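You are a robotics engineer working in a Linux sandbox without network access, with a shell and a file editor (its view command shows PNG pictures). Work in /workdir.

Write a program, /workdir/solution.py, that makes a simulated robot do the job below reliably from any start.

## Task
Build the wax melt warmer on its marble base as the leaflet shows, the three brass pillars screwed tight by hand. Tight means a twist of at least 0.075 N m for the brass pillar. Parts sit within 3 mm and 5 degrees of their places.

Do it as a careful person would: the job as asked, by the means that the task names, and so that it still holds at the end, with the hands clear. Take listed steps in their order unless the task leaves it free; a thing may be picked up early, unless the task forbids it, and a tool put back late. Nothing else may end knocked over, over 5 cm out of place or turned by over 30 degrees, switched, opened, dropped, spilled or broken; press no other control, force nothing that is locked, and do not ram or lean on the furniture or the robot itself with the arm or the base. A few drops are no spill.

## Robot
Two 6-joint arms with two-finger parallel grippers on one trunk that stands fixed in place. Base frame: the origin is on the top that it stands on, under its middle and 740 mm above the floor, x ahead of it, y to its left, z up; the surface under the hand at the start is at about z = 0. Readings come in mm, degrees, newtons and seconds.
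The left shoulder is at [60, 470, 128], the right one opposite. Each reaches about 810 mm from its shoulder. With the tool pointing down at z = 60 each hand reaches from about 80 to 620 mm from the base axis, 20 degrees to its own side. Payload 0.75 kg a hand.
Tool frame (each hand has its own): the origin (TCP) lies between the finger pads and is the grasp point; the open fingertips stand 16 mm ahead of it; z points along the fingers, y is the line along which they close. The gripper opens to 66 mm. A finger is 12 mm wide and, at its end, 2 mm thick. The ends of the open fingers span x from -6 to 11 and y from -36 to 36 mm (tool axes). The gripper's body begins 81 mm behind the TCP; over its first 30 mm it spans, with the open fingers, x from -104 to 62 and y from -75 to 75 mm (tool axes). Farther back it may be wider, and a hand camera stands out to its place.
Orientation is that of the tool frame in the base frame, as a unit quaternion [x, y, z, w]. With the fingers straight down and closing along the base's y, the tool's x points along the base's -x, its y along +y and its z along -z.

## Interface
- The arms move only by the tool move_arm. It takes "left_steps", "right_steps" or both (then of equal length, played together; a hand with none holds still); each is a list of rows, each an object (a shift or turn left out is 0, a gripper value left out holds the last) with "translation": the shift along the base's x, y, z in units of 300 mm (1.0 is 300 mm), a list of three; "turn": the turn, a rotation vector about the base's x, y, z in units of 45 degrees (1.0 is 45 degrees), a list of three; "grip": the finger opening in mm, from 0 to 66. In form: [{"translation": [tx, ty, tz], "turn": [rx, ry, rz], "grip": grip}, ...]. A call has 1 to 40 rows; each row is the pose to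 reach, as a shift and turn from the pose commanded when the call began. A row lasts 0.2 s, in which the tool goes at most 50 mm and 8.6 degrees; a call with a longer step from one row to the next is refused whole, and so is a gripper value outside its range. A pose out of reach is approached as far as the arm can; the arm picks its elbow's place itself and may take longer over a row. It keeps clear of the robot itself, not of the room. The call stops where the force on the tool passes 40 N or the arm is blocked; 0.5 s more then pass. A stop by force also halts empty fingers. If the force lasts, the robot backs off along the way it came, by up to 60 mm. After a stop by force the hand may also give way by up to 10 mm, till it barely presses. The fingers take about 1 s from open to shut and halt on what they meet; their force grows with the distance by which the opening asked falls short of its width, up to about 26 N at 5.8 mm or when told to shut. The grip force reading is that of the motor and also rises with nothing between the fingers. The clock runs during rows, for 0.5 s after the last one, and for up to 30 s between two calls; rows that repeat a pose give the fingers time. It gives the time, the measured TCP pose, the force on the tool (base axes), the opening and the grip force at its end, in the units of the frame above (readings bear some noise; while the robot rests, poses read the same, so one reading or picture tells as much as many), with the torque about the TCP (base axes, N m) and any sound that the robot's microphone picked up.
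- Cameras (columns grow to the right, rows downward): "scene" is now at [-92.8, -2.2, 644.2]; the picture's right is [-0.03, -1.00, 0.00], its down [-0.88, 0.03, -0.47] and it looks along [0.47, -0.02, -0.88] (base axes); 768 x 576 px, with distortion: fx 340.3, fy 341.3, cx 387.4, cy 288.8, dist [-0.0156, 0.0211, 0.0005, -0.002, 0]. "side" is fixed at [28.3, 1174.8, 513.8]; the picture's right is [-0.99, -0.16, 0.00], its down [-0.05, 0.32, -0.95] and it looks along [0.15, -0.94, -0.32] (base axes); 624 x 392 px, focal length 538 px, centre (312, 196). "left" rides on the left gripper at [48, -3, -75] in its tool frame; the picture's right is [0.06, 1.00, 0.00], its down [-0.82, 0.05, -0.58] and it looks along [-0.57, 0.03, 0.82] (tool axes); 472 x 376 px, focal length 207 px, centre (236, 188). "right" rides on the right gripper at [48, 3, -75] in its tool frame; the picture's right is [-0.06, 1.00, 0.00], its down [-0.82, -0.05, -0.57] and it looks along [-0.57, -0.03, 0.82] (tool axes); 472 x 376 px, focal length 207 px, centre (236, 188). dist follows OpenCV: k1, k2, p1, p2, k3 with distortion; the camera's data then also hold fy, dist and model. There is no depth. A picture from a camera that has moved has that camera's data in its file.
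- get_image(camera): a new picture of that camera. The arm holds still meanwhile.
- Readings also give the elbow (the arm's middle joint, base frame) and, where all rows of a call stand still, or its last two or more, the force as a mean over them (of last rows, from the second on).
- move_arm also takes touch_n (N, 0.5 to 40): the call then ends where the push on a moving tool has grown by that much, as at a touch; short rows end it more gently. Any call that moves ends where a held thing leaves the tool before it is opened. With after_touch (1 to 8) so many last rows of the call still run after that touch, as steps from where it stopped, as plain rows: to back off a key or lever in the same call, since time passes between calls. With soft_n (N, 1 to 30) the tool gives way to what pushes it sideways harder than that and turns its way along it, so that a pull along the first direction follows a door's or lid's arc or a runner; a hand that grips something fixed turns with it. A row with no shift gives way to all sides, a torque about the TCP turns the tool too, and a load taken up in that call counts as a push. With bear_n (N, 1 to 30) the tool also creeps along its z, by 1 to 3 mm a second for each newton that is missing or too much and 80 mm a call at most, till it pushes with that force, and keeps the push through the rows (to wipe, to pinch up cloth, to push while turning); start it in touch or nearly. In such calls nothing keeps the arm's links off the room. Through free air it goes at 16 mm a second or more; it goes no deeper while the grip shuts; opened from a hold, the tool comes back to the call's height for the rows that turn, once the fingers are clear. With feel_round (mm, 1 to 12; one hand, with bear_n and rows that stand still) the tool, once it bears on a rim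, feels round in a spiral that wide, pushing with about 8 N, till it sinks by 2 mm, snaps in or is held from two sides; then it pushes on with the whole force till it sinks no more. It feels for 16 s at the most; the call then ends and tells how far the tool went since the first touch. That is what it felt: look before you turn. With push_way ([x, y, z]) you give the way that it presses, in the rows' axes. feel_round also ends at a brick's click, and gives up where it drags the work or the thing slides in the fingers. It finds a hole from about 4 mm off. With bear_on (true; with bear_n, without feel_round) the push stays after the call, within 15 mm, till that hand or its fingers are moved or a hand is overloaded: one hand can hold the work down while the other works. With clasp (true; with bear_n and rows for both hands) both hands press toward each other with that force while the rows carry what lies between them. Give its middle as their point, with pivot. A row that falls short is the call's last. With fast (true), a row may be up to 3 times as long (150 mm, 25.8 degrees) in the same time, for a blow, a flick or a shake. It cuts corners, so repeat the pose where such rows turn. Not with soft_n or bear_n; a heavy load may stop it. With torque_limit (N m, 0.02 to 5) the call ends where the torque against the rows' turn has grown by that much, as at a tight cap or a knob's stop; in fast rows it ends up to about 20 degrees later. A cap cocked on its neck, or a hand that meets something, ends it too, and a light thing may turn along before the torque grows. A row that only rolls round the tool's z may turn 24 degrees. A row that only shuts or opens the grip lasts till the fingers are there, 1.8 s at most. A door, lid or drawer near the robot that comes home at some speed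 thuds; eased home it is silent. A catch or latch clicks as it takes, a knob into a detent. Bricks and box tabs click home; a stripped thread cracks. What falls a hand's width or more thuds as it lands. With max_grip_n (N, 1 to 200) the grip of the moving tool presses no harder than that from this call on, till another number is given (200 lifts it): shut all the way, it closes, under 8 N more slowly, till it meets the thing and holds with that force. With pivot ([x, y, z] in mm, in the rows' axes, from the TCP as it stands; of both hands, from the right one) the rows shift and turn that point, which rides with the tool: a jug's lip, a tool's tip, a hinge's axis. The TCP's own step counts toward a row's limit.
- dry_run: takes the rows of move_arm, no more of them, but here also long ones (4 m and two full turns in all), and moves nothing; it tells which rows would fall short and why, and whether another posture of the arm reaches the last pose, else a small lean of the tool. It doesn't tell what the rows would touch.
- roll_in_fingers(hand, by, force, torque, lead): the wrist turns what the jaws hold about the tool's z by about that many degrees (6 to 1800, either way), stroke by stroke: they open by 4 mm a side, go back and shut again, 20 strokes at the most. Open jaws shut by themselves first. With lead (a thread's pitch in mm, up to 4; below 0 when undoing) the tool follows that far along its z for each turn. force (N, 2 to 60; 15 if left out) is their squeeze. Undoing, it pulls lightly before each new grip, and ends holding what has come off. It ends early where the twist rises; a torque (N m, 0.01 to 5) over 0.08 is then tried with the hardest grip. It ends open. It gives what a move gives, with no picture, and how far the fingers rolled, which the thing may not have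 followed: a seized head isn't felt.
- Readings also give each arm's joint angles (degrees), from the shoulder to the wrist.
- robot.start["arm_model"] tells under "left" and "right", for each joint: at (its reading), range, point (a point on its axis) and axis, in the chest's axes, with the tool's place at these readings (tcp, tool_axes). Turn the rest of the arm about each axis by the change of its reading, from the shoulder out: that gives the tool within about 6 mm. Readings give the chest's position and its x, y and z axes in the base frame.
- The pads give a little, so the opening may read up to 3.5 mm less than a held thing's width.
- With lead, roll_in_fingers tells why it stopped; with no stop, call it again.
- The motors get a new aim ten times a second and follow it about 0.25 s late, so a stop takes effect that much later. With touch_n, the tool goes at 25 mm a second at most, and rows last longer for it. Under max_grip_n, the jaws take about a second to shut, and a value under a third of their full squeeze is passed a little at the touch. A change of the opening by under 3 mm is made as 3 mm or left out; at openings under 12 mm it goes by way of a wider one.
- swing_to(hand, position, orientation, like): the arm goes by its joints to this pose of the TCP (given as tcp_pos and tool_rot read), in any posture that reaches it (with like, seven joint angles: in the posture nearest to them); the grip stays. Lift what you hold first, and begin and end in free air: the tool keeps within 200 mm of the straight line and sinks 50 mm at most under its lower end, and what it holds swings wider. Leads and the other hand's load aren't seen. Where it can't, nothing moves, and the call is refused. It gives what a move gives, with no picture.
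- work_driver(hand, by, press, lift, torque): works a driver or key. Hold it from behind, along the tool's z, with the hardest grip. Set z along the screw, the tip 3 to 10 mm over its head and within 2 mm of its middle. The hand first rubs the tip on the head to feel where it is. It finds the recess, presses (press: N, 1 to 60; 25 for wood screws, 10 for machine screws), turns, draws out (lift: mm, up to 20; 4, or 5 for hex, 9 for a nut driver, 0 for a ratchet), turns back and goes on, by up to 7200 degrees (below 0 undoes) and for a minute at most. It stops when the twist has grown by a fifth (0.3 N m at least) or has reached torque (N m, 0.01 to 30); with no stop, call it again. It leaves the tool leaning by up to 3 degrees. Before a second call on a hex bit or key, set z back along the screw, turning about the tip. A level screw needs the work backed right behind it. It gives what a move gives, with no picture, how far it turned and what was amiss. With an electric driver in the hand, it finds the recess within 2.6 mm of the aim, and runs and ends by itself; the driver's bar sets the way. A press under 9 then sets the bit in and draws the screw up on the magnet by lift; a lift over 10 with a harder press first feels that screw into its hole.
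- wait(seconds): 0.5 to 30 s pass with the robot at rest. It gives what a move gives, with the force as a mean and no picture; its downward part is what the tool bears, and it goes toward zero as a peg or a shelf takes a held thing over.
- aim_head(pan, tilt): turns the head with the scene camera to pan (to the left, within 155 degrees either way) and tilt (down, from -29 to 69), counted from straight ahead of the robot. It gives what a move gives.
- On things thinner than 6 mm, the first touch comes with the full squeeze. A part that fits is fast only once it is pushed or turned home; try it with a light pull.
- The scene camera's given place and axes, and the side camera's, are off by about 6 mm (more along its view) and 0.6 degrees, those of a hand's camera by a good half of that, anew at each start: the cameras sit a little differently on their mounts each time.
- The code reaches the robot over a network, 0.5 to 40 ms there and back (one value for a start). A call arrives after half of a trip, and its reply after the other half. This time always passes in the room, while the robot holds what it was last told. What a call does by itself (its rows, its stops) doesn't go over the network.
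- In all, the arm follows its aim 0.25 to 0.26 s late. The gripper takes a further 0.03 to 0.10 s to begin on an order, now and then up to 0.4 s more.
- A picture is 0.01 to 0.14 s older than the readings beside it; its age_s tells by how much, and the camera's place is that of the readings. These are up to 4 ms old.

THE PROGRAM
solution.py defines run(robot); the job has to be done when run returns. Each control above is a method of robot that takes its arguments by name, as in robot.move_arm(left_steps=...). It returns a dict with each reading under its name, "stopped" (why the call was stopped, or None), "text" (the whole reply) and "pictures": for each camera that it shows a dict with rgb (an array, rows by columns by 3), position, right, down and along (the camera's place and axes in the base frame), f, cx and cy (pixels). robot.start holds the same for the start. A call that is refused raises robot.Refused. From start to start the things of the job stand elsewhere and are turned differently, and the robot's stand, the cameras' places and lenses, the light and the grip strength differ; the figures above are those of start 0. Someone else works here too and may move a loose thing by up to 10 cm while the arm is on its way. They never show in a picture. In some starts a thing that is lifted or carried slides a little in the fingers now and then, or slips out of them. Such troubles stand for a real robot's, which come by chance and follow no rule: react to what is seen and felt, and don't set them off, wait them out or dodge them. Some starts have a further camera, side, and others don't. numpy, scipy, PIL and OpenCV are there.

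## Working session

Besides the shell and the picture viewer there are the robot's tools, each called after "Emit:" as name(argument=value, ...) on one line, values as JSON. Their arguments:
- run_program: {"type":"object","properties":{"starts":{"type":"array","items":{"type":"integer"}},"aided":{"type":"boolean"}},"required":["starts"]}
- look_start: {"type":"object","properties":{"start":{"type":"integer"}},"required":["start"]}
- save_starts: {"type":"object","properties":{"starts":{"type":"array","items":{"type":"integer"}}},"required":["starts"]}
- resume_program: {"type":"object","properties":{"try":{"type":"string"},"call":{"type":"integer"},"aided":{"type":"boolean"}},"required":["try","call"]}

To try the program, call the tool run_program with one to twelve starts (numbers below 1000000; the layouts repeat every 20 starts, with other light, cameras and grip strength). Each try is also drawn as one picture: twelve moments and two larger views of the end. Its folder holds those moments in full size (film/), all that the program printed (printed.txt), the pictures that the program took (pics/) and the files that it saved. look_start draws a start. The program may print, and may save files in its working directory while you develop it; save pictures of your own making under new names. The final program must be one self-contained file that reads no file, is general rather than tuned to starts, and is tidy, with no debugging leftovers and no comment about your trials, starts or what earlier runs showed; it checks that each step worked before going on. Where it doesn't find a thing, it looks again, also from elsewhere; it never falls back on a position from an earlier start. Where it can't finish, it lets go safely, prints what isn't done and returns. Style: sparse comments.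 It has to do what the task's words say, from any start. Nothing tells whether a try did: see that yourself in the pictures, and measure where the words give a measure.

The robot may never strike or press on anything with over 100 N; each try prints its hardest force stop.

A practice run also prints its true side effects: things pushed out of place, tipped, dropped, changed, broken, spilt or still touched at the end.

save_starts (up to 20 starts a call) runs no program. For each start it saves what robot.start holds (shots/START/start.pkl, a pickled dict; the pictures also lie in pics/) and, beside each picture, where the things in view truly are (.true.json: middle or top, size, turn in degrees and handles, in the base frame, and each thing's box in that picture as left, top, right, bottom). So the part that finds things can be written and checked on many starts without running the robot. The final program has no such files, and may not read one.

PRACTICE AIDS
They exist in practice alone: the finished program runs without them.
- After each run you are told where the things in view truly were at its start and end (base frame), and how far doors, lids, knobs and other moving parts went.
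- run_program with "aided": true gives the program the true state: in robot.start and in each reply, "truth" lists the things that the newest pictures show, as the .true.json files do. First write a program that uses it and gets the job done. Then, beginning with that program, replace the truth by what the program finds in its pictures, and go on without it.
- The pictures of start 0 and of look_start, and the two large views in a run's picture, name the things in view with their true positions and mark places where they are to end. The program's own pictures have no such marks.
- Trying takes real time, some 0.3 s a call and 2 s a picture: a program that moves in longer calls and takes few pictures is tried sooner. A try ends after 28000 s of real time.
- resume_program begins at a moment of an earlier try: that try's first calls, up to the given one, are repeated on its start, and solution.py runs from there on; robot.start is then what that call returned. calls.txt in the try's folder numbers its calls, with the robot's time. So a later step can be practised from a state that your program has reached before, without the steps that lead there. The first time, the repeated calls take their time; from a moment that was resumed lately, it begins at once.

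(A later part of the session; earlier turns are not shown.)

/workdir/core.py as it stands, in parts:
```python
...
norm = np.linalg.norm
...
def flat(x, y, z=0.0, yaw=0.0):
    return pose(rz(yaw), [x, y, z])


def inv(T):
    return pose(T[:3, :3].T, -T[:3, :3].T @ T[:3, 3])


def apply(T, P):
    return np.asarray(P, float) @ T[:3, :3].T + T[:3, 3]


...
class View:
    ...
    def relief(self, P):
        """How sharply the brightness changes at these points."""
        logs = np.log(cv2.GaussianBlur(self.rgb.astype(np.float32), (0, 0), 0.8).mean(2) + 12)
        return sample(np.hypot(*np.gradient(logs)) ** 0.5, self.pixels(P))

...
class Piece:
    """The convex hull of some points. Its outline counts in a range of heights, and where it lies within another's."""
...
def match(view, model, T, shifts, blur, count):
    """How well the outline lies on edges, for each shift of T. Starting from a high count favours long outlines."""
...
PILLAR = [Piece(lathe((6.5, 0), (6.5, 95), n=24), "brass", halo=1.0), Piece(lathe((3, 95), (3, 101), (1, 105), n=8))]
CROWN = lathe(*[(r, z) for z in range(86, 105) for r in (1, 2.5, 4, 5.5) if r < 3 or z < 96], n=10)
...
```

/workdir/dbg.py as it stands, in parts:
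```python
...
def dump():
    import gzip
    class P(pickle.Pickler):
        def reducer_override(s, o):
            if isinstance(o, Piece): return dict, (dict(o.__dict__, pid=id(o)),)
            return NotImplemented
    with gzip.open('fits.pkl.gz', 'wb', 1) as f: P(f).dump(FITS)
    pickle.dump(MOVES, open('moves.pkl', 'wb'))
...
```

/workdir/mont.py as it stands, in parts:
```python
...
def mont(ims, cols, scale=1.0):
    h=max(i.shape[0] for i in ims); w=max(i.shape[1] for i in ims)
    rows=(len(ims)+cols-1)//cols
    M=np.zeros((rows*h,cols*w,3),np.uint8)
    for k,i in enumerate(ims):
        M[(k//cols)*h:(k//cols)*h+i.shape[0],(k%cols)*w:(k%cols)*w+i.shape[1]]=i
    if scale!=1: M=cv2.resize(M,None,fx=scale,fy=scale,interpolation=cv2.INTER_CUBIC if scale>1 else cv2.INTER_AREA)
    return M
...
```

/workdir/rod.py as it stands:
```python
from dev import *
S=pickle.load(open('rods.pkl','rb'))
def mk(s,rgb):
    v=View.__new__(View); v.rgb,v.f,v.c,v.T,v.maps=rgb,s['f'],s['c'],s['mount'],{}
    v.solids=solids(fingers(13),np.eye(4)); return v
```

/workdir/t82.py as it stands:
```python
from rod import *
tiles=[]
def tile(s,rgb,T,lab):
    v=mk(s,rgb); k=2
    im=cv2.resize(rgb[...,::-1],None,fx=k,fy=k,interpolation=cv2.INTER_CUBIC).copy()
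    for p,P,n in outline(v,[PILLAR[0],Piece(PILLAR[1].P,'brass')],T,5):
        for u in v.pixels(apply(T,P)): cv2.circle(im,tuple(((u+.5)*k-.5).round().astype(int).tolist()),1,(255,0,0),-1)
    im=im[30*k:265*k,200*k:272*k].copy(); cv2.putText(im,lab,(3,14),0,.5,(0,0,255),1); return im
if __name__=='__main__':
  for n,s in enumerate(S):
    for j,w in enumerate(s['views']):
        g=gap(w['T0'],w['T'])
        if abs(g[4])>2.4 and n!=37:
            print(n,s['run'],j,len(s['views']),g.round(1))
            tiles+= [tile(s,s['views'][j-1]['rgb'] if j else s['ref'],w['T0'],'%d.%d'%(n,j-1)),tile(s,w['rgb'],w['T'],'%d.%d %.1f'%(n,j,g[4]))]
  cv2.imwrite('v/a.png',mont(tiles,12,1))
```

Emit:
run_program(starts=[9,33,47,56,64,71], aided=true)

```text
start 9: the program crashed; ended at 300 s after 149 calls; force stops 0; side effects: none; picture: runs/049_start9/film.png
truly, at the start (base frame, mm): marble warmer base middle [364.0, 34.0, 15.0], turned -71.0 degrees; teal tealight holder middle [193.0, 91.0, 13.0], turned 98.0 degrees; red night light middle [185.0, 251.0, 11.0], turned 49.0 degrees; amber pane middle [291.0, 201.0, 48.0], turned -86.0 degrees; amber pane middle [340.0, 205.0, 48.0], turned -86.0 degrees; amber pane middle [390.0, 208.0, 48.0], turned -86.0 degrees; black top plate middle [145.0, -211.0, 9.0], turned 82.0 degrees; white melt dish middle [528.0, -279.0, 11.0], turned 140.0 degrees; purple wax melt middle [483.0, 301.0, 10.0], turned -152.0 degrees; brass pillar middle [293.0, -98.0, 59.0], turned -95.0 degrees; brass pillar middle [342.0, -102.0, 59.0], turned -95.0 degrees; brass pillar middle [392.0, -106.0, 59.0], turned -95.0 degrees; pane stand middle [340.0, 205.0, 12.0], turned -86.0 degrees; pillar block middle [342.0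, -102.0, 11.0], turned -95.0 degrees; warmer leaflet middle [607.0, 2.0, 133.0], turned -81.0 degrees; wide mould tube middle [278.0, -380.0, 31.0], turned -90.0 degrees
truly, at the end (base frame, mm): marble warmer base middle [364.0, 34.0, 15.0], turned -71.0 degrees; teal tealight holder middle [364.0, 34.0, 31.0], turned 117.0 degrees; red night light middle [364.0, 33.0, 48.0], turned 53.0 degrees; amber pane middle [291.0, 201.0, 48.0], turned -86.0 degrees; amber pane middle [340.0, 205.0, 48.0], turned -86.0 degrees; amber pane middle [390.0, 208.0, 48.0], turned -86.0 degrees; black top plate middle [145.0, -211.0, 9.0], turned 82.0 degrees; white melt dish middle [528.0, -279.0, 11.0], turned 140.0 degrees; purple wax melt middle [483.0, 301.0, 10.0], turned -152.0 degrees; brass pillar middle [294.0, -105.0, 59.0], turned -109.0 degrees; brass pillar middle [342.0, -122.0, 59.0], turned -109.0 degrees; brass pillar middle [231.0, 0.0, 53.0], turned -64.0 degrees; wide mould tube middle [278.0, -380.0, 31.0], turned -90.0 degrees; yellow mould foot middle [278.0, -470.0, 10.0], turned -90.0 degrees; medium mould tube middle [373.0, -380.0, 40.0], turned -90.0 degrees; red mould foot middle [373.0, -470.0, 10.0], turned -90.0 degrees
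hol lig pil pil []
Traceback (most recent call last):
  File "solution.py", line 1750, in run
    step()
    ~~~~^^
  File "solution.py", line 1786, in add
    J.place(arm, thing, block, hole, HOLE_DEPTH); J.withdraw(arm, thing)
    ~~~~~~~^^^^^^^^^^^^^^^^^^^^^^^^^^^^^^^^^^^^^
  File "solution.py", line 1704, in g
    r = f(self, *a, **k); post(self, r, *a, **k); return r
  File "solution.py", line 1305, in place
    look(thing.misses > 1 and thing.model is not PANE)
    ~~~~^^^^^^^^^^^^^^^^^^^^^^^^^^^^^^^^^^^^^^^^^^^^^^
  File "solution.py", line 1295, in look
    self.track(view, parent.root(), 6)
    ~~~~~~~~~~^^^^^^^^^^^^^^^^^^^^^^^^
  File "solution.py", line 999, in track
    raise Trouble("the %s is not where it was" % root.name)
<run_path>.Trouble: the pillar block is not where it was

start 33: the program crashed; ended at 511 s after 280 calls; force stops 1, the hardest at 42 N; side effects: none; picture: runs/049_start33/film.png
truly, at the start (base frame, mm): marble warmer base middle [318.0, -36.0, 15.0], turned 175.0 degrees; teal tealight holder middle [410.0, 225.0, 13.0], turned 19.0 degrees; red night light middle [198.0, 166.0, 11.0], turned -6.0 degrees; amber pane middle [274.0, 114.0, 48.0], turned -92.0 degrees; amber pane middle [324.0, 112.0, 48.0], turned -92.0 degrees; amber pane middle [374.0, 110.0, 48.0], turned -92.0 degrees; black top plate middle [140.0, -228.0, 9.0], turned -141.0 degrees; white melt dish middle [397.0, -288.0, 11.0], turned 26.0 degrees; purple wax melt middle [436.0, 290.0, 10.0], turned 106.0 degrees; brass pillar middle [327.0, -194.0, 59.0], turned -79.0 degrees; brass pillar middle [376.0, -185.0, 59.0], turned -79.0 degrees; brass pillar middle [425.0, -175.0, 59.0], turned -79.0 degrees; slim mould tube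 middle [418.0, -430.0, 50.0], turned -90.0 degrees; pane stand middle [324.0, 112.0, 12.0], turned -92.0 degrees; medium mould tube middle [323.0, -430.0, 40.0], turned -90.0 degrees; warmer leaflet middle [599.0, -6.0, 133.0], turned -90.0 degrees
truly, at the end (base frame, mm): marble warmer base middle [320.0, -41.0, 15.0], turned 170.0 degrees; teal tealight holder middle [319.0, -41.0, 31.0], turned -5.0 degrees; red night light middle [320.0, -42.0, 48.0], turned -15.0 degrees; amber pane middle [274.0, 114.0, 48.0], turned -92.0 degrees; amber pane middle [324.0, 112.0, 48.0], turned -92.0 degrees; amber pane middle [374.0, 110.0, 48.0], turned -92.0 degrees; black top plate middle [140.0, -228.0, 9.0], turned -141.0 degrees; white melt dish middle [397.0, -288.0, 11.0], turned 26.0 degrees; purple wax melt middle [436.0, 290.0, 10.0], turned 106.0 degrees; brass pillar middle [373.0, -22.0, 71.0], turned -66.0 degrees; brass pillar middle [376.0, -185.0, 59.0], turned -79.0 degrees; brass pillar middle [196.0, -6.0, 53.0], turned -65.0 degrees; medium mould tube middle [323.0, -430.0, 40.0], turned -90.0 degrees; wide mould tube middle [228.0, -430.0, 31.0], turned -90.0 degrees; slim mould tube middle [418.0, -430.0, 50.0], turned -90.0 degrees; red mould foot middle [323.0, -520.0, 10.0], turned -90.0 degrees
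hol lig pil pil pil pil pil pil pil pil [1116]
Traceback (most recent call last):
  File "solution.py", line 1750, in run
    step()
    ~~~~^^
  File "solution.py", line 1786, in add
    J.place(arm, thing, block, hole, HOLE_DEPTH); J.withdraw(arm, thing)
    ~~~~~~~^^^^^^^^^^^^^^^^^^^^^^^^^^^^^^^^^^^^^
  File "solution.py", line 1704, in g
    r = f(self, *a, **k); post(self, r, *a, **k); return r
  File "solution.py", line 1312, in place
    look(again)
    ~~~~^^^^^^^
  File "solution.py", line 1297, in look
    raise Trouble("the %s or its place has moved" % thing.name)
<run_path>.Trouble: the brass pillar or its place has moved

start 47: the program crashed; ended at 416 s after 223 calls; force stops 0; side effects: none; picture: runs/049_start47/film.png
truly, at the start (base frame, mm): marble warmer base middle [367.0, 24.0, 15.0], turned -173.0 degrees; teal tealight holder middle [269.0, 346.0, 13.0], turned -144.0 degrees; red night light middle [575.0, 354.0, 11.0], turned -142.0 degrees; amber pane middle [268.0, 230.0, 48.0], turned -98.0 degrees; amber pane middle [318.0, 224.0, 48.0], turned -98.0 degrees; amber pane middle [367.0, 217.0, 48.0], turned -98.0 degrees; black top plate middle [139.0, -5.0, 9.0], turned -4.0 degrees; white melt dish middle [236.0, -172.0, 11.0], turned 155.0 degrees; purple wax melt middle [446.0, 243.0, 10.0], turned -121.0 degrees; brass pillar middle [387.0, -116.0, 59.0], turned -108.0 degrees; brass pillar middle [435.0, -132.0, 59.0], turned -108.0 degrees; brass pillar middle [482.0, -148.0, 59.0], turned -108.0 degrees; pillar block middle [435.0, -132.0, 11.0], turned -108.0 degrees; pane stand middle [318.0, 224.0, 12.0], turned -98.0 degrees; medium mould tube middle [373.0, -380.0, 40.0], turned -90.0 degrees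; wide mould tube middle [278.0, -380.0, 31.0], turned -90.0 degrees
truly, at the end (base frame, mm): marble warmer base middle [367.0, 24.0, 15.0], turned -173.0 degrees; teal tealight holder middle [367.0, 23.0, 31.0], turned -150.0 degrees; red night light middle [366.0, 23.0, 48.0], turned -100.0 degrees; amber pane middle [268.0, 230.0, 48.0], turned -98.0 degrees; amber pane middle [318.0, 224.0, 48.0], turned -98.0 degrees; amber pane middle [367.0, 217.0, 48.0], turned -98.0 degrees; black top plate middle [139.0, -5.0, 9.0], turned -4.0 degrees; white melt dish middle [236.0, -172.0, 11.0], turned 155.0 degrees; purple wax melt middle [446.0, 243.0, 10.0], turned -121.0 degrees; brass pillar middle [385.0, -116.0, 59.0], turned -108.0 degrees; brass pillar middle [277.0, -88.0, 53.0], turned -41.0 degrees; brass pillar middle [480.0, -146.0, 59.0], turned -108.0 degrees; yellow mould foot middle [278.0, -470.0, 10.0], turned -90.0 degrees; wide mould tube middle [278.0, -380.0, 31.0], turned -90.0 degrees; medium mould tube middle [373.0, -380.0, 40.0], turned -90.0 degrees; red mould foot middle [373.0, -470.0, 10.0], turned -90.0 degrees
hol lig lig lig pil pil pil pil pil pil pil pil pil []
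Traceback (most recent call last):
  File "solution.py", line 1750, in run
    step()
    ~~~~^^
  File "solution.py", line 1786, in add
    J.place(arm, thing, block, hole, HOLE_DEPTH); J.withdraw(arm, thing)
    ~~~~~~~^^^^^^^^^^^^^^^^^^^^^^^^^^^^^^^^^^^^^
  File "solution.py", line 1704, in g
    r = f(self, *a, **k); post(self, r, *a, **k); return r
  File "solution.py", line 1322, in place
    look(False)
    ~~~~^^^^^^^
  File "solution.py", line 1295, in look
    self.track(view, parent.root(), 6)
    ~~~~~~~~~~^^^^^^^^^^^^^^^^^^^^^^^^
  File "solution.py", line 999, in track
    raise Trouble("the %s is not where it was" % root.name)
<run_path>.Trouble: the pillar block is not where it was

start 56: the program crashed; ended at 303 s after 151 calls; force stops 0; side effects: none; picture: runs/049_start56/film.png
truly, at the start (base frame, mm): marble warmer base middle [382.0, 97.0, 15.0], turned 1.0 degrees; teal tealight holder middle [190.0, 392.0, 13.0], turned -64.0 degrees; red night light middle [512.0, 457.0, 11.0], turned -161.0 degrees; amber pane middle [368.0, 270.0, 48.0], turned -89.0 degrees; amber pane middle [418.0, 271.0, 48.0], turned -89.0 degrees; amber pane middle [468.0, 271.0, 48.0], turned -89.0 degrees; black top plate middle [200.0, -184.0, 9.0], turned -7.0 degrees; white melt dish middle [434.0, -125.0, 11.0], turned -73.0 degrees; purple wax melt middle [458.0, 372.0, 10.0], turned 146.0 degrees; brass pillar middle [236.0, -62.0, 59.0], turned -86.0 degrees; brass pillar middle [286.0, -59.0, 59.0], turned -86.0 degrees; brass pillar middle [335.0, -55.0, 59.0], turned -86.0 degrees; pillar block middle [286.0, -59.0, 11.0], turned -86.0 degrees; pane stand middle [418.0, 271.0, 12.0], turned -89.0 degrees; medium mould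 tube middle [373.0, -330.0, 40.0], turned -90.0 degrees; wide mould tube middle [278.0, -330.0, 31.0], turned -90.0 degrees
truly, at the end (base frame, mm): marble warmer base middle [382.0, 97.0, 15.0], turned 1.0 degrees; teal tealight holder middle [382.0, 97.0, 31.0], turned -80.0 degrees; red night light middle [382.0, 97.0, 48.0], turned 153.0 degrees; amber pane middle [368.0, 270.0, 48.0], turned -89.0 degrees; amber pane middle [418.0, 271.0, 48.0], turned -89.0 degrees; amber pane middle [468.0, 271.0, 48.0], turned -89.0 degrees; black top plate middle [200.0, -184.0, 9.0], turned -7.0 degrees; white melt dish middle [434.0, -125.0, 11.0], turned -73.0 degrees; purple wax melt middle [458.0, 372.0, 10.0], turned 146.0 degrees; brass pillar middle [235.0, -65.0, 59.0], turned -112.0 degrees; brass pillar middle [285.0, -60.0, 59.0], turned -85.0 degrees; brass pillar middle [335.0, -56.0, 59.0], turned -85.0 degrees; yellow mould foot middle [278.0, -420.0, 10.0], turned -90.0 degrees; red mould foot middle [373.0, -420.0, 10.0], turned -90.0 degrees; wide mould tube middle [278.0, -330.0, 31.0], turned -90.0 degrees; medium mould tube middle [373.0, -330.0, 40.0], turned -90.0 degrees
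hol lig pil pil pil pil pil pil pil pil pil []
Traceback (most recent call last):
  File "solution.py", line 1750, in run
    step()
    ~~~~^^
  File "solution.py", line 1786, in add
    J.place(arm, thing, block, hole, HOLE_DEPTH); J.withdraw(arm, thing)
    ~~~~~~~^^^^^^^^^^^^^^^^^^^^^^^^^^^^^^^^^^^^^
  File "solution.py", line 1704, in g
    r = f(self, *a, **k); post(self, r, *a, **k); return r
  File "solution.py", line 1327, in place
    raise Trouble("the %s does not go in" % thing.name)
<run_path>.Trouble: the brass pillar does not go in

start 64: the program ran to its end; ended at 894 s after 515 calls; force stops 0; side effects: none; picture: runs/049_start64/film.png
truly, at the start (base frame, mm): marble warmer base middle [403.0, 93.0, 15.0], turned -92.0 degrees; teal tealight holder middle [440.0, 366.0, 13.0], turned 49.0 degrees; red night light middle [133.0, 355.0, 11.0], turned -93.0 degrees; amber pane middle [296.0, 247.0, 48.0], turned -95.0 degrees; amber pane middle [346.0, 242.0, 48.0], turned -95.0 degrees; amber pane middle [395.0, 238.0, 48.0], turned -95.0 degrees; black top plate middle [359.0, -193.0, 9.0], turned -178.0 degrees; white melt dish middle [238.0, 92.0, 11.0], turned 15.0 degrees; purple wax melt middle [513.0, 330.0, 10.0], turned -10.0 degrees; brass pillar middle [358.0, -75.0, 59.0], turned -91.0 degrees; brass pillar middle [408.0, -76.0, 59.0], turned -91.0 degrees; brass pillar middle [458.0, -77.0, 59.0], turned -91.0 degrees; pane stand middle [346.0, 242.0, 12.0], turned -95.0 degrees; pillar block middle [408.0, -76.0, 11.0], turned -91.0 degrees; warmer leaflet middle [642.0, 80.0, 133.0], turned -90.0 degrees; wide mould tube middle [278.0, -330.0, 31.0], turned -90.0 degrees
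truly, at the end (base frame, mm): marble warmer base middle [407.0, 102.0, 15.0], turned -89.0 degrees; teal tealight holder middle [408.0, 102.0, 31.0], turned 11.0 degrees; red night light middle [408.0, 101.0, 48.0], turned -77.0 degrees; amber pane middle [294.0, 247.0, 48.0], turned -95.0 degrees; amber pane middle [345.0, 243.0, 48.0], turned -95.0 degrees; amber pane middle [395.0, 238.0, 48.0], turned -95.0 degrees; black top plate middle [359.0, -193.0, 9.0], turned -178.0 degrees; white melt dish middle [238.0, 92.0, 11.0], turned 15.0 degrees; purple wax melt middle [513.0, 330.0, 10.0], turned -10.0 degrees; brass pillar middle [463.0, 103.0, 71.0], turned -96.0 degrees; brass pillar middle [374.0, 214.0, 20.0], turned 1.0 degrees; brass pillar middle [455.0, -78.0, 59.0], turned -88.0 degrees; yellow mould foot middle [278.0, -420.0, 10.0], turned -90.0 degrees; red mould foot middle [373.0, -420.0, 10.0], turned -90.0 degrees; wide mould tube middle [278.0, -330.0, 31.0], turned -90.0 degrees; medium mould tube middle [373.0, -330.0, 40.0], turned -90.0 degrees
hol lig pil pil pil pil pil pil pil pil pil pil pil pil pil pil pil pil pil pil pil pil pil pil pil pil pil pil pil pil [1119]

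start 71: the program crashed; ended at 390 s after 217 calls; force stops 0; side effects: none; picture: runs/049_start71/film.png
truly, at the start (base frame, mm): marble warmer base middle [405.0, 27.0, 15.0], turned -79.0 degrees; teal tealight holder middle [582.0, 390.0, 13.0], turned -112.0 degrees; red night light middle [119.0, 302.0, 11.0], turned -25.0 degrees; amber pane middle [259.0, 212.0, 48.0], turned -98.0 degrees; amber pane middle [309.0, 206.0, 48.0], turned -98.0 degrees; amber pane middle [358.0, 199.0, 48.0], turned -98.0 degrees; black top plate middle [206.0, -134.0, 9.0], turned -112.0 degrees; white melt dish middle [446.0, -256.0, 11.0], turned 169.0 degrees; purple wax melt middle [486.0, 247.0, 10.0], turned 17.0 degrees; brass pillar middle [366.0, -141.0, 59.0], turned -90.0 degrees; brass pillar middle [416.0, -141.0, 59.0], turned -90.0 degrees; brass pillar middle [466.0, -141.0, 59.0], turned -90.0 degrees; pillar block middle [416.0, -141.0, 11.0], turned -90.0 degrees; pane stand middle [309.0, 206.0, 12.0], turned -98.0 degrees; medium mould tube middle [373.0, -380.0, 40.0], turned -90.0 degrees; wide mould tube middle [278.0, -380.0, 31.0], turned -90.0 degrees
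truly, at the end (base frame, mm): marble warmer base middle [405.0, 27.0, 15.0], turned -79.0 degrees; teal tealight holder middle [406.0, 26.0, 31.0], turned -148.0 degrees; red night light middle [406.0, 26.0, 48.0], turned -1.0 degrees; amber pane middle [259.0, 212.0, 48.0], turned -98.0 degrees; amber pane middle [309.0, 206.0, 48.0], turned -98.0 degrees; amber pane middle [358.0, 199.0, 48.0], turned -98.0 degrees; black top plate middle [206.0, -134.0, 9.0], turned -112.0 degrees; white melt dish middle [446.0, -256.0, 11.0], turned 169.0 degrees; purple wax melt middle [486.0, 247.0, 10.0], turned 17.0 degrees; brass pillar middle [362.0, -155.0, 59.0], turned -73.0 degrees; brass pillar middle [411.0, -149.0, 59.0], turned -84.0 degrees; brass pillar middle [460.0, -144.0, 59.0], turned -84.0 degrees; wide mould tube middle [278.0, -380.0, 31.0], turned -90.0 degrees; yellow mould foot middle [278.0, -470.0, 10.0], turned -90.0 degrees; medium mould tube middle [373.0, -380.0, 40.0], turned -90.0 degrees; red mould foot middle [373.0, -470.0, 10.0], turned -90.0 degrees
hol lig pil pil pil pil pil pil pil pil pil pil pil pil pil pil pil pil pil []
Traceback (most recent call last):
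  File "solution.py", line 1750, in run
    step()
    ~~~~^^
  File "solution.py", line 1786, in add
    J.place(arm, thing, block, hole, HOLE_DEPTH); J.withdraw(arm, thing)
    ~~~~~~~^^^^^^^^^^^^^^^^^^^^^^^^^^^^^^^^^^^^^
  File "solution.py", line 1704, in g
    r = f(self, *a, **k); post(self, r, *a, **k); return r
  File "solution.py", line 1327, in place
    raise Trouble("the %s does not go in" % thing.name)
<run_path>.Trouble: the brass pillar does not go in
```

```bash
cd /workdir && for s in 9 56 71; do echo "== $s"; grep -v "^left\|^right\|^chest\|^head\|^time\|^stops\|twist" runs/049_start$s/log.txt | sed -n '/CK 3/,$p' | sed 's/  */ /g' | cut -c1-120 | head -42; done; python3 -c "
import gzip,pickle,glob
print([len(pickle.load(gzip.open(f))) for f in glob.glob('runs/049_start*/slides.pkl.gz')])"
```

```text
== 9
CK 3 67
 fit49 track sight pillar block 0.92 150 [ 0.4 1. -0.3 -0.3 -0.4 0.1]
 fit50 track sight pillar block 0.92 150 [ 1.4 -1.2 -0.3 -0.3 -0.4 0.1]
 fit51 track sight pillar block 0.92 150 [-0.6 -1.2 -0.3 -0.3 -0.4 0.1]
 fit52 track sight pillar block 0.88 132 [-0.2 0.1 -0.1 -0.3 -0.3 0. ]
 pick t192 c82 f53 r brass pillar tilt 0 open 12.9 [ 0.4 -0.4 28.3 0.3 0. 0.2]
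 fit53 in_hand refit brass pillar 0.79 38 [ 1.6 0.6 -0.1 -0.2 1. 0. ]
 crown 0.0 0.93
 fit54 in_hand refit brass pillar 0.79 37 [ 0.1 0.1 -0. -0.1 0.1 -0. ]
 crown 0.0 0.94
 fit55 track sight pillar block 0.86 106 [-0.1 -0.1 -0.5 -0.4 -0.5 -0. ]
 fit56 in_hand refit brass pillar 0.75 36 [-0.1 -0.1 0. 0. -0. -0. ]
 crown 0.0 0.93
 fit57 in_hand refit brass pillar 0.75 36 [-0. -0. 0. 0. -0. -0.]
 crown 0.0 0.93
 fit58 track sight pillar block 0.92 119 [-0.1 -0.2 -1.1 -0.5 -0.6 0.1]
 down (0, 0) 11.0 [-0.9 1.2 10.5 0.1 0. 0.1] [0.9, 0.9, 0.6]
 down (0, 0) -3 [ 1.1 -0.7 0.1 -0.3 -0.4 0.2] [2.7, 2.0, 10.8]
 fit59 in_hand refit brass pillar 0.65 30 [-0.6 0. 0. -0.1 -0.4 -0. ]
 crown 0.5 0.90
 fit60 in_hand refit brass pillar 0.60 29 [-0. 0.2 0. -0.1 -0. 0. ]
 crown 0.0 0.88
 fit61 track sight pillar block 0.86 126 [-0.2 0.2 -0.8 -0.2 -0.8 0.1]
 place t210 c94 f62 brass pillar
 fit62 track sight pillar block 0.91 139 [-0.1 -0.1 0.2 -0.3 -0.3 0.1]
 fit63 track sight pillar block 0.91 139 [-0.1 -0.1 0.2 -0.3 -0.3 0.1]
 fit64 track sight pillar block 0.91 139 [-0.1 -0.1 0.2 -0.3 -0.3 0.1]
 pick t230 c109 f65 r brass pillar tilt 0 open 12.9 [-0.2 -0.8 10.6 0.6 -0.1 0.1]
 fit65 in_hand refit brass pillar 0.82 46 [ 0.7 0.1 -0. -0. 0.5 -0. ]
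 crown -0.25 0.96
 fit66 in_hand refit brass pillar 0.77 44 [ 0.1 -0. -0. -0. 0.1 -0. ]
 crown 0.0 0.96
 fit67 track sight pillar block 0.87 115 [ 0.3 0.3 -0.6 -0.2 -0.7 -0. ]
 fit68 in_hand refit brass pillar 0.72 41 [-0.3 0. 0. -0. -0.2 -0. ]
 crown 0.0 0.97
 fit69 in_hand refit brass pillar 0.72 41 [-0. 0. -0. -0. -0. -0.]
 crown 0.0 0.97
 fit70 track sight pillar block 0.89 129 [-0.2 0.1 -0.8 -0.3 -0.8 -0. ]
 down (0, 0) 11.0 [ 0.3 -0.3 12. -0.2 0.1 -0.1] [0.7, 0.2, 0.4]
 down (0, 0) -3 [ 0.5 -0.3 -0.4 -0.2 -0. -0.1] [0.1, 1.9, 10.1]
 fit71 in_hand refit brass pillar 0.64 35 [-1.1 -0.4 0. 0.1 -0.8 -0. ]
 crown 0.75 0.93
== 56
CK 3 69
 fit49 track sight pillar block 0.90 134 [ 1.4 -0.8 -0.7 -0.4 -0.3 -0.6]
 fit50 track sight pillar block 0.90 134 [ 1.4 -0.8 -0.7 -0.4 -0.3 -0.6]
 fit51 track sight pillar block 0.90 134 [ 1.4 -0.8 -0.7 -0.4 -0.3 -0.6]
 pick t197 c82 f52 l brass pillar tilt 8 open 12.9 [-0.8 -0.1 7.8 0.1 -0.6 0.2]
 fit52 in_hand refit brass pillar 0.67 44 [ 1.5 0.1 -0.2 -0.1 1.2 0. ]
 crown -0.25 0.92
 fit53 in_hand refit brass pillar 0.74 49 [ 2.1 -0. -0.4 -0. 1.6 0. ]
 crown -0.75 0.85
 SLID t213 c88 f54 brass pillar [ 3.8 0.1 0.4 -0.2 2.8 0. ]
 fit54 track sight pillar block 0.83 85 [ 1.6 -2.4 -4.1 -0.6 -0.1 0.1]
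 fit55 in_hand refit brass pillar 0.76 50 [-0.6 0.4 0.1 -0.2 -0.4 0. ]
 crown 0.25 0.89
 fit56 in_hand refit brass pillar 0.79 52 [ 0. 0.2 -0. -0.2 0. 0. ]
 crown 0.0 0.87
 fit57 track sight pillar block 0.78 81 [ 1.3 -0.9 -1.3 -0. -0. -0.9]
 down (0, 0) 11.0 [ 1.3 -0. 11.3 0.2 -0.3 -0.1] [0.5, -3.1, 1.1]
 down (0, 0) -3 [ 0.1 -1.1 0. -0.3 0.1 -0.1] [-0.1, -1.1, 7.8]
 fit58 in_hand refit brass pillar 0.79 49 [-2. 0.1 0.3 -0.1 -1.5 0. ]
 crown 1.25 0.83
 fit59 in_hand refit brass pillar 0.77 49 [-0.2 0.2 0. -0.1 -0.2 0. ]
 crown 0.0 0.80
 fit60 track sight pillar block 0.92 91 [ 0.2 0.9 -1.7 0. -0. 0.8]
 fit61 in_hand refit brass pillar 0.68 47 [ 4. 0. -0.7 0. 3.1 -0. ]
 crown -1.0 0.75
 fit62 in_hand refit brass pillar 0.76 51 [ 0. -0. -0. 0. 0. -0.]
 crown 0.0 0.76
 SLID t226 c98 f63 brass pillar [ 4.3 -0. 0.2 0.1 3.2 -0. ]
 fit63 track sight pillar block 0.83 79 [ 2.4 -1. -5.3 -0.2 -0.3 -0. ]
 down (0, 0) 11.0 [ 0. -1. 8.9 -0. -0.1 0.1] [0.4, -0.8, 1.5]
 down (0, 0) -3 [-3.8 -2.6 4.4 -0.5 0.9 0.1] [1.5, -4.5, 15.1]
 down (0, 0) -7 [-5.1 -3.3 4.4 -0.7 1.4 -0. ] [1.2, -3.0, 16.8]
 fit64 in_hand refit brass pillar 0.77 55 [ 2.9 0.4 -0.7 -0.3 2.2 0.1]
 crown 2.75 0.62
 fit65 in_hand refit brass pillar 0.71 59 [ 6.3 -0. -1.9 -0.1 5.1 0. ]
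 crown -1.25 0.51
 SLID t239 c107 f66 brass pillar [ 8.9 0.3 -4.1 -0.4 7.4 0.1]
 fit66 track sight pillar block 0.85 97 [-1.2 -2. -1.8 0.2 -0. -1.3]
 down (0, 0) 11.0 [-1.6 -0.8 17.6 -0.3 0.6 -0.1] [2.4, -5.7, 2.8]
 fit67 in_hand refit brass pillar 0.75 62 [ 1. -0.3 -0.4 0.1 0.8 -0. ]
 crown 0.5 0.38
 fit68 in_hand refit brass pillar 0.73 62 [ 0.2 -0. -0.1 0. 0.2 -0. ]
== 71
CK 3 70
 fit49 track sight pillar block 0.92 130 [ 1.5 2.6 -0.5 0.1 -0.1 -0.4]
 fit50 track sight pillar block 0.92 130 [ 1.8 2.9 -0.5 0.1 -0.1 -0.4]
 fit51 track sight pillar block 0.92 130 [ 2.3 3.4 -0.5 0.1 -0.1 -0.4]
 pick t203 c83 f52 r brass pillar tilt 8 open 13.0 [ 2.5 0.3 16.2 -0.2 -0.1 0.3]
 fit52 in_hand refit brass pillar 0.94 58 [ 1.7 -0. -0.3 -0.1 1.1 0. ]
 crown -0.25 0.88
 fit53 in_hand refit brass pillar 0.85 52 [ 0.1 0. -0. -0.1 0.1 0. ]
 crown 0.0 0.82
 fit54 track sight pillar block 0.90 88 [ 0.9 3.1 -3. 0.2 -0.1 0. ]
 fit55 in_hand refit brass pillar 0.90 55 [-0.5 0.1 0.1 0. -0.3 0. ]
 crown 0.0 0.88
 fit56 in_hand refit brass pillar 0.89 54 [-0.1 0. 0. 0. -0.1 0. ]
 crown 0.0 0.90
 fit57 track sight pillar block 0.93 93 [ 1.2 4.6 -3.5 0.3 -0.1 -0.1]
 down (0, 0) 11.0 [-1. -0.1 9.4 0.2 0.3 -0.1] [-0.9, -1.6, -0.6]
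 down (0, 0) -3 [ 2.2 -2.3 2.2 -0.4 -0.2 -0.1] [1.7, 0.6, 13.8]
 fit58 in_hand refit brass pillar 0.79 50 [ 1.1 -0.3 -0.2 0.1 0.8 -0. ]
 crown 1.0 0.58
 fit59 in_hand refit brass pillar 0.84 53 [ 0.4 -0.1 -0.1 0.1 0.3 -0. ]
 crown -0.25 0.65
 fit60 track sight pillar block 0.95 94 [-0.1 0.7 -5. 0.2 -0.2 -3.9]
 fit61 in_hand refit brass pillar 0.89 58 [ 3.3 -0. -0.7 0. 2.3 -0. ]
 crown -0.5 0.63
 fit62 in_hand refit brass pillar 0.84 54 [-0.2 0. 0. 0. -0.1 -0. ]
 crown 0.0 0.68
 SLID t224 c97 f63 brass pillar [ 3.2 0. -0.2 0.1 2.2 -0. ]
 fit63 track sight pillar block 0.92 94 [ 0. 4. -4.2 0.3 -0.2 -0.2]
 down (0, 0) 11.0 [-0.1 -0.9 12.6 -0.1 -0.1 -0.3] [1.4, 0.8, 1.2]
 down (0, 0) -3 [ 2.2 -2.9 3.2 -0.7 -0.5 -0.1] [1.0, -0.6, 11.5]
 fit64 in_hand refit brass pillar 0.85 56 [ 0.8 -0. -0.2 -0.1 0.5 0. ]
 crown 1.0 0.56
 fit65 in_hand refit brass pillar 0.87 59 [ 0.4 0. -0.1 0. 0.3 -0. ]
 crown 0.0 0.58
 fit66 track sight pillar block 0.83 92 [ 1.3 0.4 3.8 -0.2 0.2 -0.3]
 fit67 in_hand refit brass pillar 0.86 64 [ 4.2 0.1 -1.2 0.1 3. -0. ]
 crown -0.5 0.60
 fit68 in_hand refit brass pillar 0.84 61 [ 0. -0. 0. 0.1 -0. -0. ]
 crown 0.0 0.63
 SLID t231 c103 f69 brass pillar [ 4.3 0. -0.7 0.1 3. -0. ]
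 fit69 track sight pillar block 0.63 72 [ 0.7 1. 3.2 -0.2 0.2 1. ]
 down (0, 0) 11.0 [ 0.7 0.5 11.5 0.2 0. -0.1] [0.1, 1.8, 1.9]
[2, 2, 3, 1, 4, 6]
```

```bash
cd /workdir && cat >> rod.py <<'EOF'
import gzip
X=[s for f in sorted(glob.glob('runs/0[45][0-9]_start*/slides.pkl.gz')) for s in pickle.load(gzip.open(f))]
for s in X: s['z']=(inv(s['local'])@s['true'])[2,3]
for n,s in enumerate(S): s['z']={27:-2.5,37:-19,107:-25}.get(n,0); s['views']=s['views'][:2]
S[37]['views']=S[37]['views'][:1]
ALL=X+[S[37],S[107]]+[s for n,s in enumerate(S) if n not in(37,107)]
EOF
cat > t83.py <<'EOF'
from rod import *
from t82 import tile
tiles=[]
for n,s in enumerate(ALL[:20]):
    tiles+=[tile(s,s['ref'],s['local'],'%d'%n),tile(s,s['views'][0]['rgb'],s['local']@flat(0,0,s['z']),'%.0f'%s['z'])]
cv2.imwrite('v/a.png',mont(tiles,14,.9))
EOF
python3 t83.py
```

```text
(no output)
```

View /workdir/v/a.png

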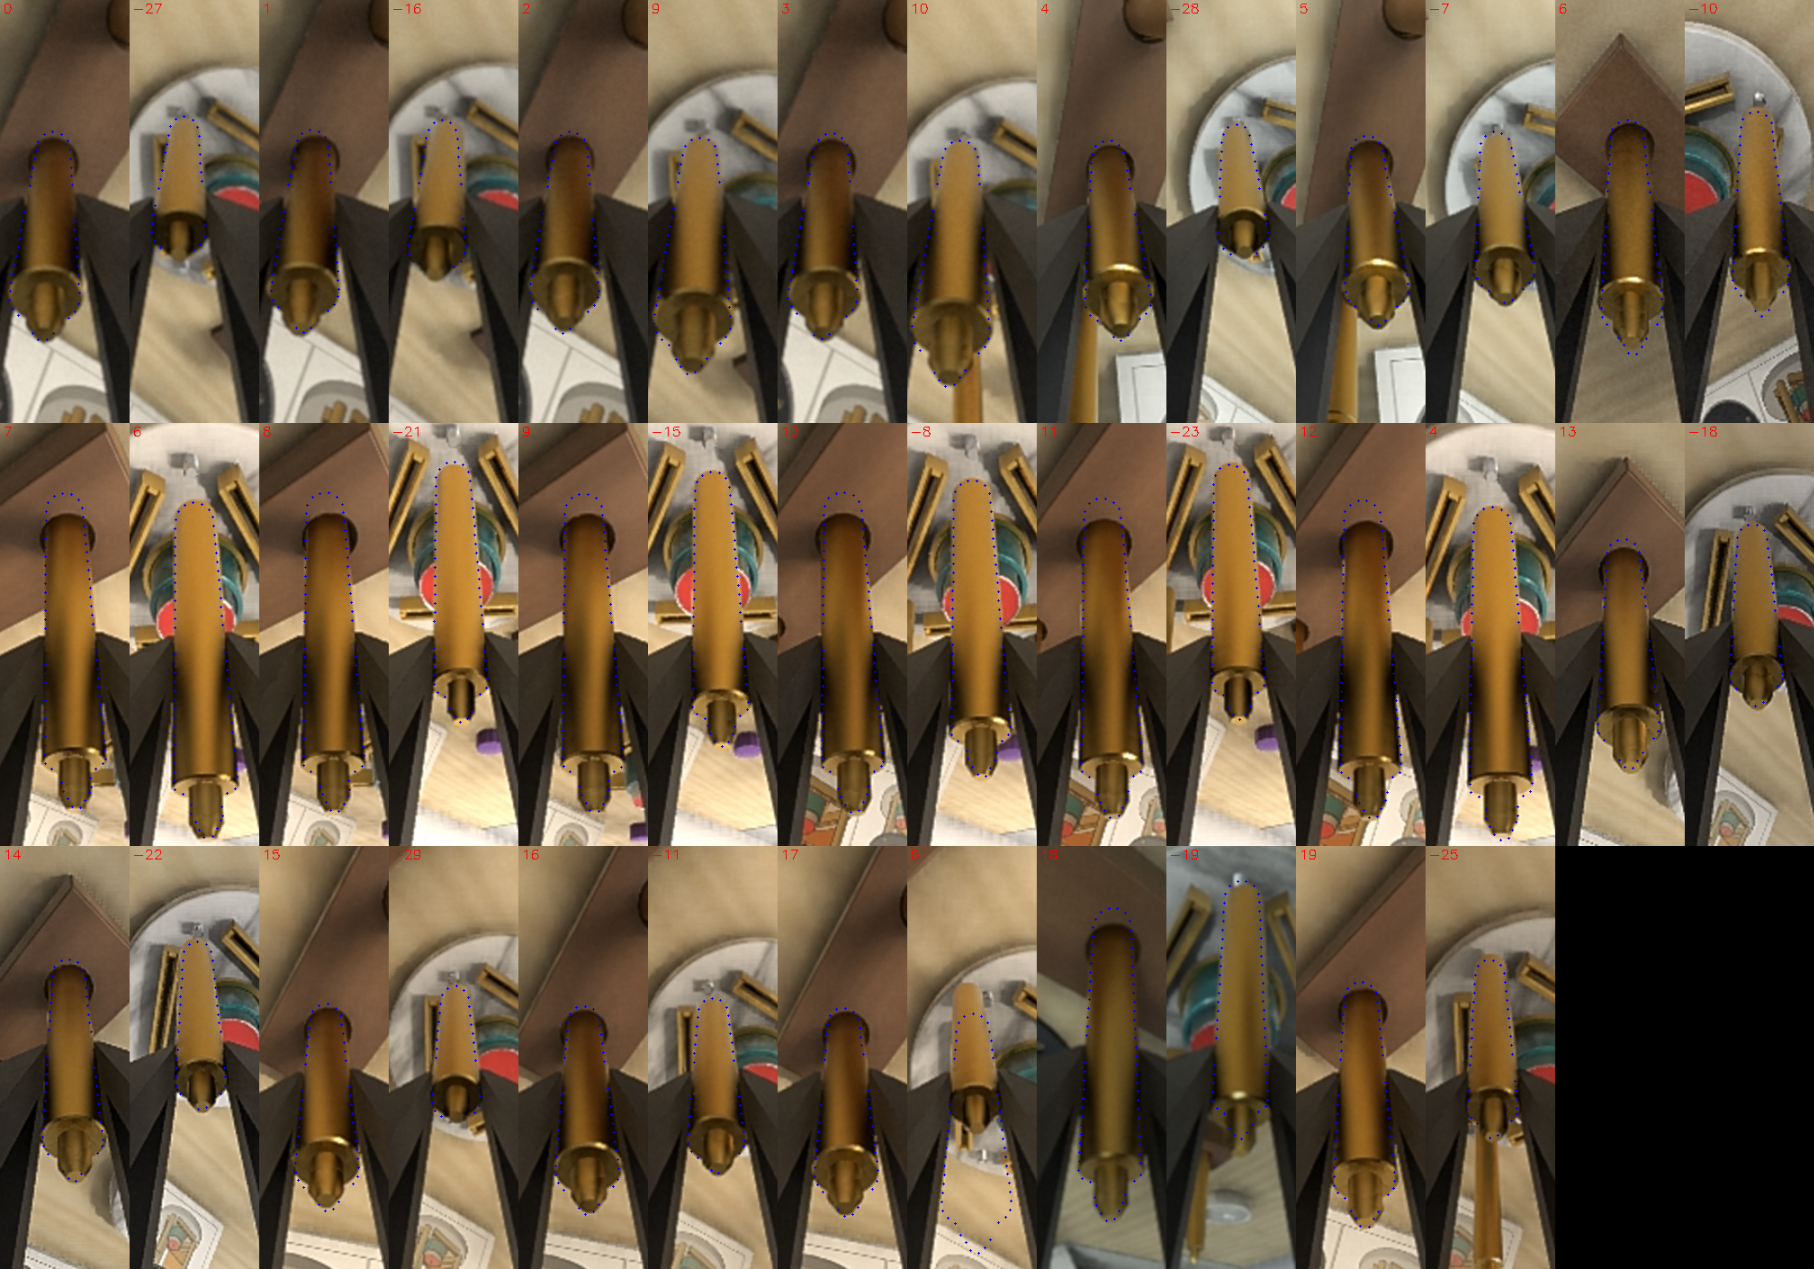

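```bash
cd /workdir && cat >> rod.py <<'EOF'
X[17]['z']=-28
EOF
cat > t84.py <<'EOF'
from rod import *
zs=np.arange(-32,14.1,.5); ys=np.arange(-1.5,1.6,.5); xs=np.arange(-2,2.1,1)
FOOT=[Piece(PILLAR[0].P,'brass',heights=(-1,12))]
FOOT0=[Piece(PILLAR[0].P,'brass',heights=(-1,1))]
ROD=[PILLAR[0],Piece(PILLAR[1].P,'brass')]
TOP=[Piece(PILLAR[0].P,'brass',heights=(75,100)),ROD[1]]
R=[]
for n,s in enumerate(ALL):
    T=s['local']; ref=mk(s,s['ref']); crown=ref.relief(apply(T,CROWN))
    sh=np.array([T[:3,2]*z+[x,y,0] for z in zs for y in ys for x in xs]); shp=(len(zs),len(ys),len(xs))
    for w in s['views']:
        v=mk(s,w['rgb']); rel=v.relief(apply(T,CROWN)+sh[:,None])
        c0=crown-crown.mean(); r0=rel-rel.mean(1,keepdims=True)
        d=dict(n=n,z=s['z'],A=(r0@c0/norm(r0,axis=1)/norm(c0)).reshape(shp))
        for k,m in dict(foot=FOOT,foot0=FOOT0,rod=ROD,top=TOP).items():
            d[k]=match(v,m,T,sh,1.5,1).reshape(shp)
        R.append(d)
pickle.dump(R,open('rodsc.pkl','wb'))
EOF
time python3 t84.py
cat > t85.py <<'EOF'
import pickle,numpy as np
R=pickle.load(open('rodsc.pkl','rb')); zs=np.arange(-32,14.1,.5)
def ev(name,f):
    e=[];m=[]
    for d in R:
        s=f(d); z=zs[s.argmax()]; e.append(z-d['z']); near=abs(zs-d['z'])<=3; far=abs(zs-d['z'])>5; m.append(s[near].max()-s[far].max())
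    e=np.array(e); m=np.array(m); big=np.array([abs(d['z'])>3 for d in R])
    print('%-26s slid: bad %d/%d rms %.1f margins %s | still: bad %d/%d rms %.1f margins %s'%(name,(abs(e[big])>3).sum(),big.sum(),np.sqrt((e[big].clip(-3,3)**2).mean()),np.sort(m[big])[:4].round(2),(abs(e[~big])>3).sum(),(~big).sum(),np.sqrt((e[~big].clip(-3,3)**2).mean()),np.sort(m[~big])[:3].round(2)))
A=lambda d:d['A'][:,:,2].max(1)
mx=lambda d,k:d[k].max((1,2))
ev('A',A)
for k in ('foot','foot0','rod','top'):
    ev(k,lambda d:mx(d,k))
    for w in (.3,.6,1,2): ev('A+%.1f %s'%(w,k),lambda d:A(d)+w*mx(d,k))
for w in (.3,.5): 
  for u in (.5,1): ev('A+%.1f foot0+%.1f top'%(w,u),lambda d:A(d)+w*mx(d,'foot0')+u*mx(d,'top'))
EOF
python3 t85.py
```

```text
A                          slid: bad 1/39 rms 0.9 margins [-0.05  0.    0.03  0.04] | still: bad 0/212 rms 0.2 margins [0.02 0.04 0.19]
foot                       slid: bad 36/39 rms 2.9 margins [-0.07 -0.02 -0.01 -0.01] | still: bad 195/212 rms 2.9 margins [-0.03 -0.03 -0.02]
A+0.3 foot                 slid: bad 2/39 rms 1.0 margins [-0.02 -0.01  0.05  0.06] | still: bad 0/212 rms 0.2 margins [0.07 0.1  0.28]
A+0.6 foot                 slid: bad 1/39 rms 1.0 margins [-0.04  0.02  0.06  0.09] | still: bad 0/212 rms 0.2 margins [0.07 0.13 0.29]
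A+1.0 foot                 slid: bad 1/39 rms 1.0 margins [-0.07  0.07  0.07  0.12] | still: bad 0/212 rms 0.2 margins [0.07 0.12 0.29]
A+2.0 foot                 slid: bad 1/39 rms 1.0 margins [-0.14  0.1   0.11  0.12] | still: bad 0/212 rms 0.2 margins [0.07 0.12 0.22]
foot0                      slid: bad 35/39 rms 2.9 margins [-0.06 -0.01 -0.01 -0.01] | still: bad 198/212 rms 3.0 margins [-0.01 -0.01 -0.01]
A+0.3 foot0                slid: bad 1/39 rms 1.0 margins [-0.02  0.01  0.05  0.07] | still: bad 0/212 rms 0.2 margins [0.07 0.13 0.3 ]
A+0.6 foot0                slid: bad 1/39 rms 1.0 margins [-0.03  0.05  0.07  0.11] | still: bad 0/212 rms 0.2 margins [0.07 0.13 0.29]
A+1.0 foot0                slid: bad 1/39 rms 1.0 margins [-0.06  0.06  0.09  0.11] | still: bad 0/212 rms 0.2 margins [0.07 0.13 0.25]
A+2.0 foot0                slid: bad 1/39 rms 1.0 margins [-0.12  0.08  0.12  0.12] | still: bad 0/212 rms 0.2 margins [0.07 0.13 0.14]
rod                        slid: bad 7/39 rms 2.0 margins [-0.01 -0.    0.    0.01] | still: bad 9/212 rms 1.5 margins [-0.02 -0.01 -0.01]
A+0.3 rod                  slid: bad 0/39 rms 0.9 margins [0.04 0.07 0.07 0.11] | still: bad 0/212 rms 0.2 margins [0.05 0.07 0.22]
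A+0.6 rod                  slid: bad 0/39 rms 0.9 margins [0.09 0.11 0.13 0.16] | still: bad 0/212 rms 0.2 margins [0.07 0.09 0.25]
A+1.0 rod                  slid: bad 0/39 rms 0.9 margins [0.13 0.14 0.19 0.19] | still: bad 0/212 rms 0.2 margins [0.1  0.11 0.27]
A+2.0 rod                  slid: bad 0/39 rms 0.9 margins [0.21 0.22 0.25 0.26] | still: bad 0/212 rms 0.2 margins [0.13 0.15 0.3 ]
top                        slid: bad 5/39 rms 1.9 margins [-0.02  0.01  0.02  0.02] | still: bad 5/212 rms 1.3 margins [-0.05 -0.04 -0.01]
A+0.3 top                  slid: bad 0/39 rms 0.9 margins [0.09 0.09 0.13 0.14] | still: bad 0/212 rms 0.2 margins [0.06 0.09 0.24]
A+0.6 top                  slid: bad 0/39 rms 0.9 margins [0.13 0.17 0.18 0.19] | still: bad 0/212 rms 0.2 margins [0.11 0.12 0.24]
A+1.0 top                  slid: bad 0/39 rms 0.9 margins [0.2  0.22 0.23 0.24] | still: bad 0/212 rms 0.2 margins [0.16 0.17 0.25]
A+2.0 top                  slid: bad 0/39 rms 0.9 margins [0.22 0.26 0.29 0.33] | still: bad 0/212 rms 0.2 margins [0.21 0.24 0.27]
A+0.3 foot0+0.5 top        slid: bad 0/39 rms 0.9 margins [0.12 0.16 0.18 0.19] | still: bad 0/212 rms 0.2 margins [0.11 0.15 0.33]
A+0.3 foot0+1.0 top        slid: bad 0/39 rms 0.9 margins [0.2  0.23 0.24 0.25] | still: bad 0/212 rms 0.2 margins [0.16 0.17 0.37]
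A+0.5 foot0+0.5 top        slid: bad 0/39 rms 0.9 margins [0.13 0.17 0.18 0.19] | still: bad 0/212 rms 0.2 margins [0.12 0.15 0.33]
A+0.5 foot0+1.0 top        slid: bad 0/39 rms 0.9 margins [0.21 0.23 0.24 0.25] | still: bad 0/212 rms 0.2 margins [0.16 0.17 0.37]
real	1m30.392s
user	1m45.041s
sys	0m10.112s
```

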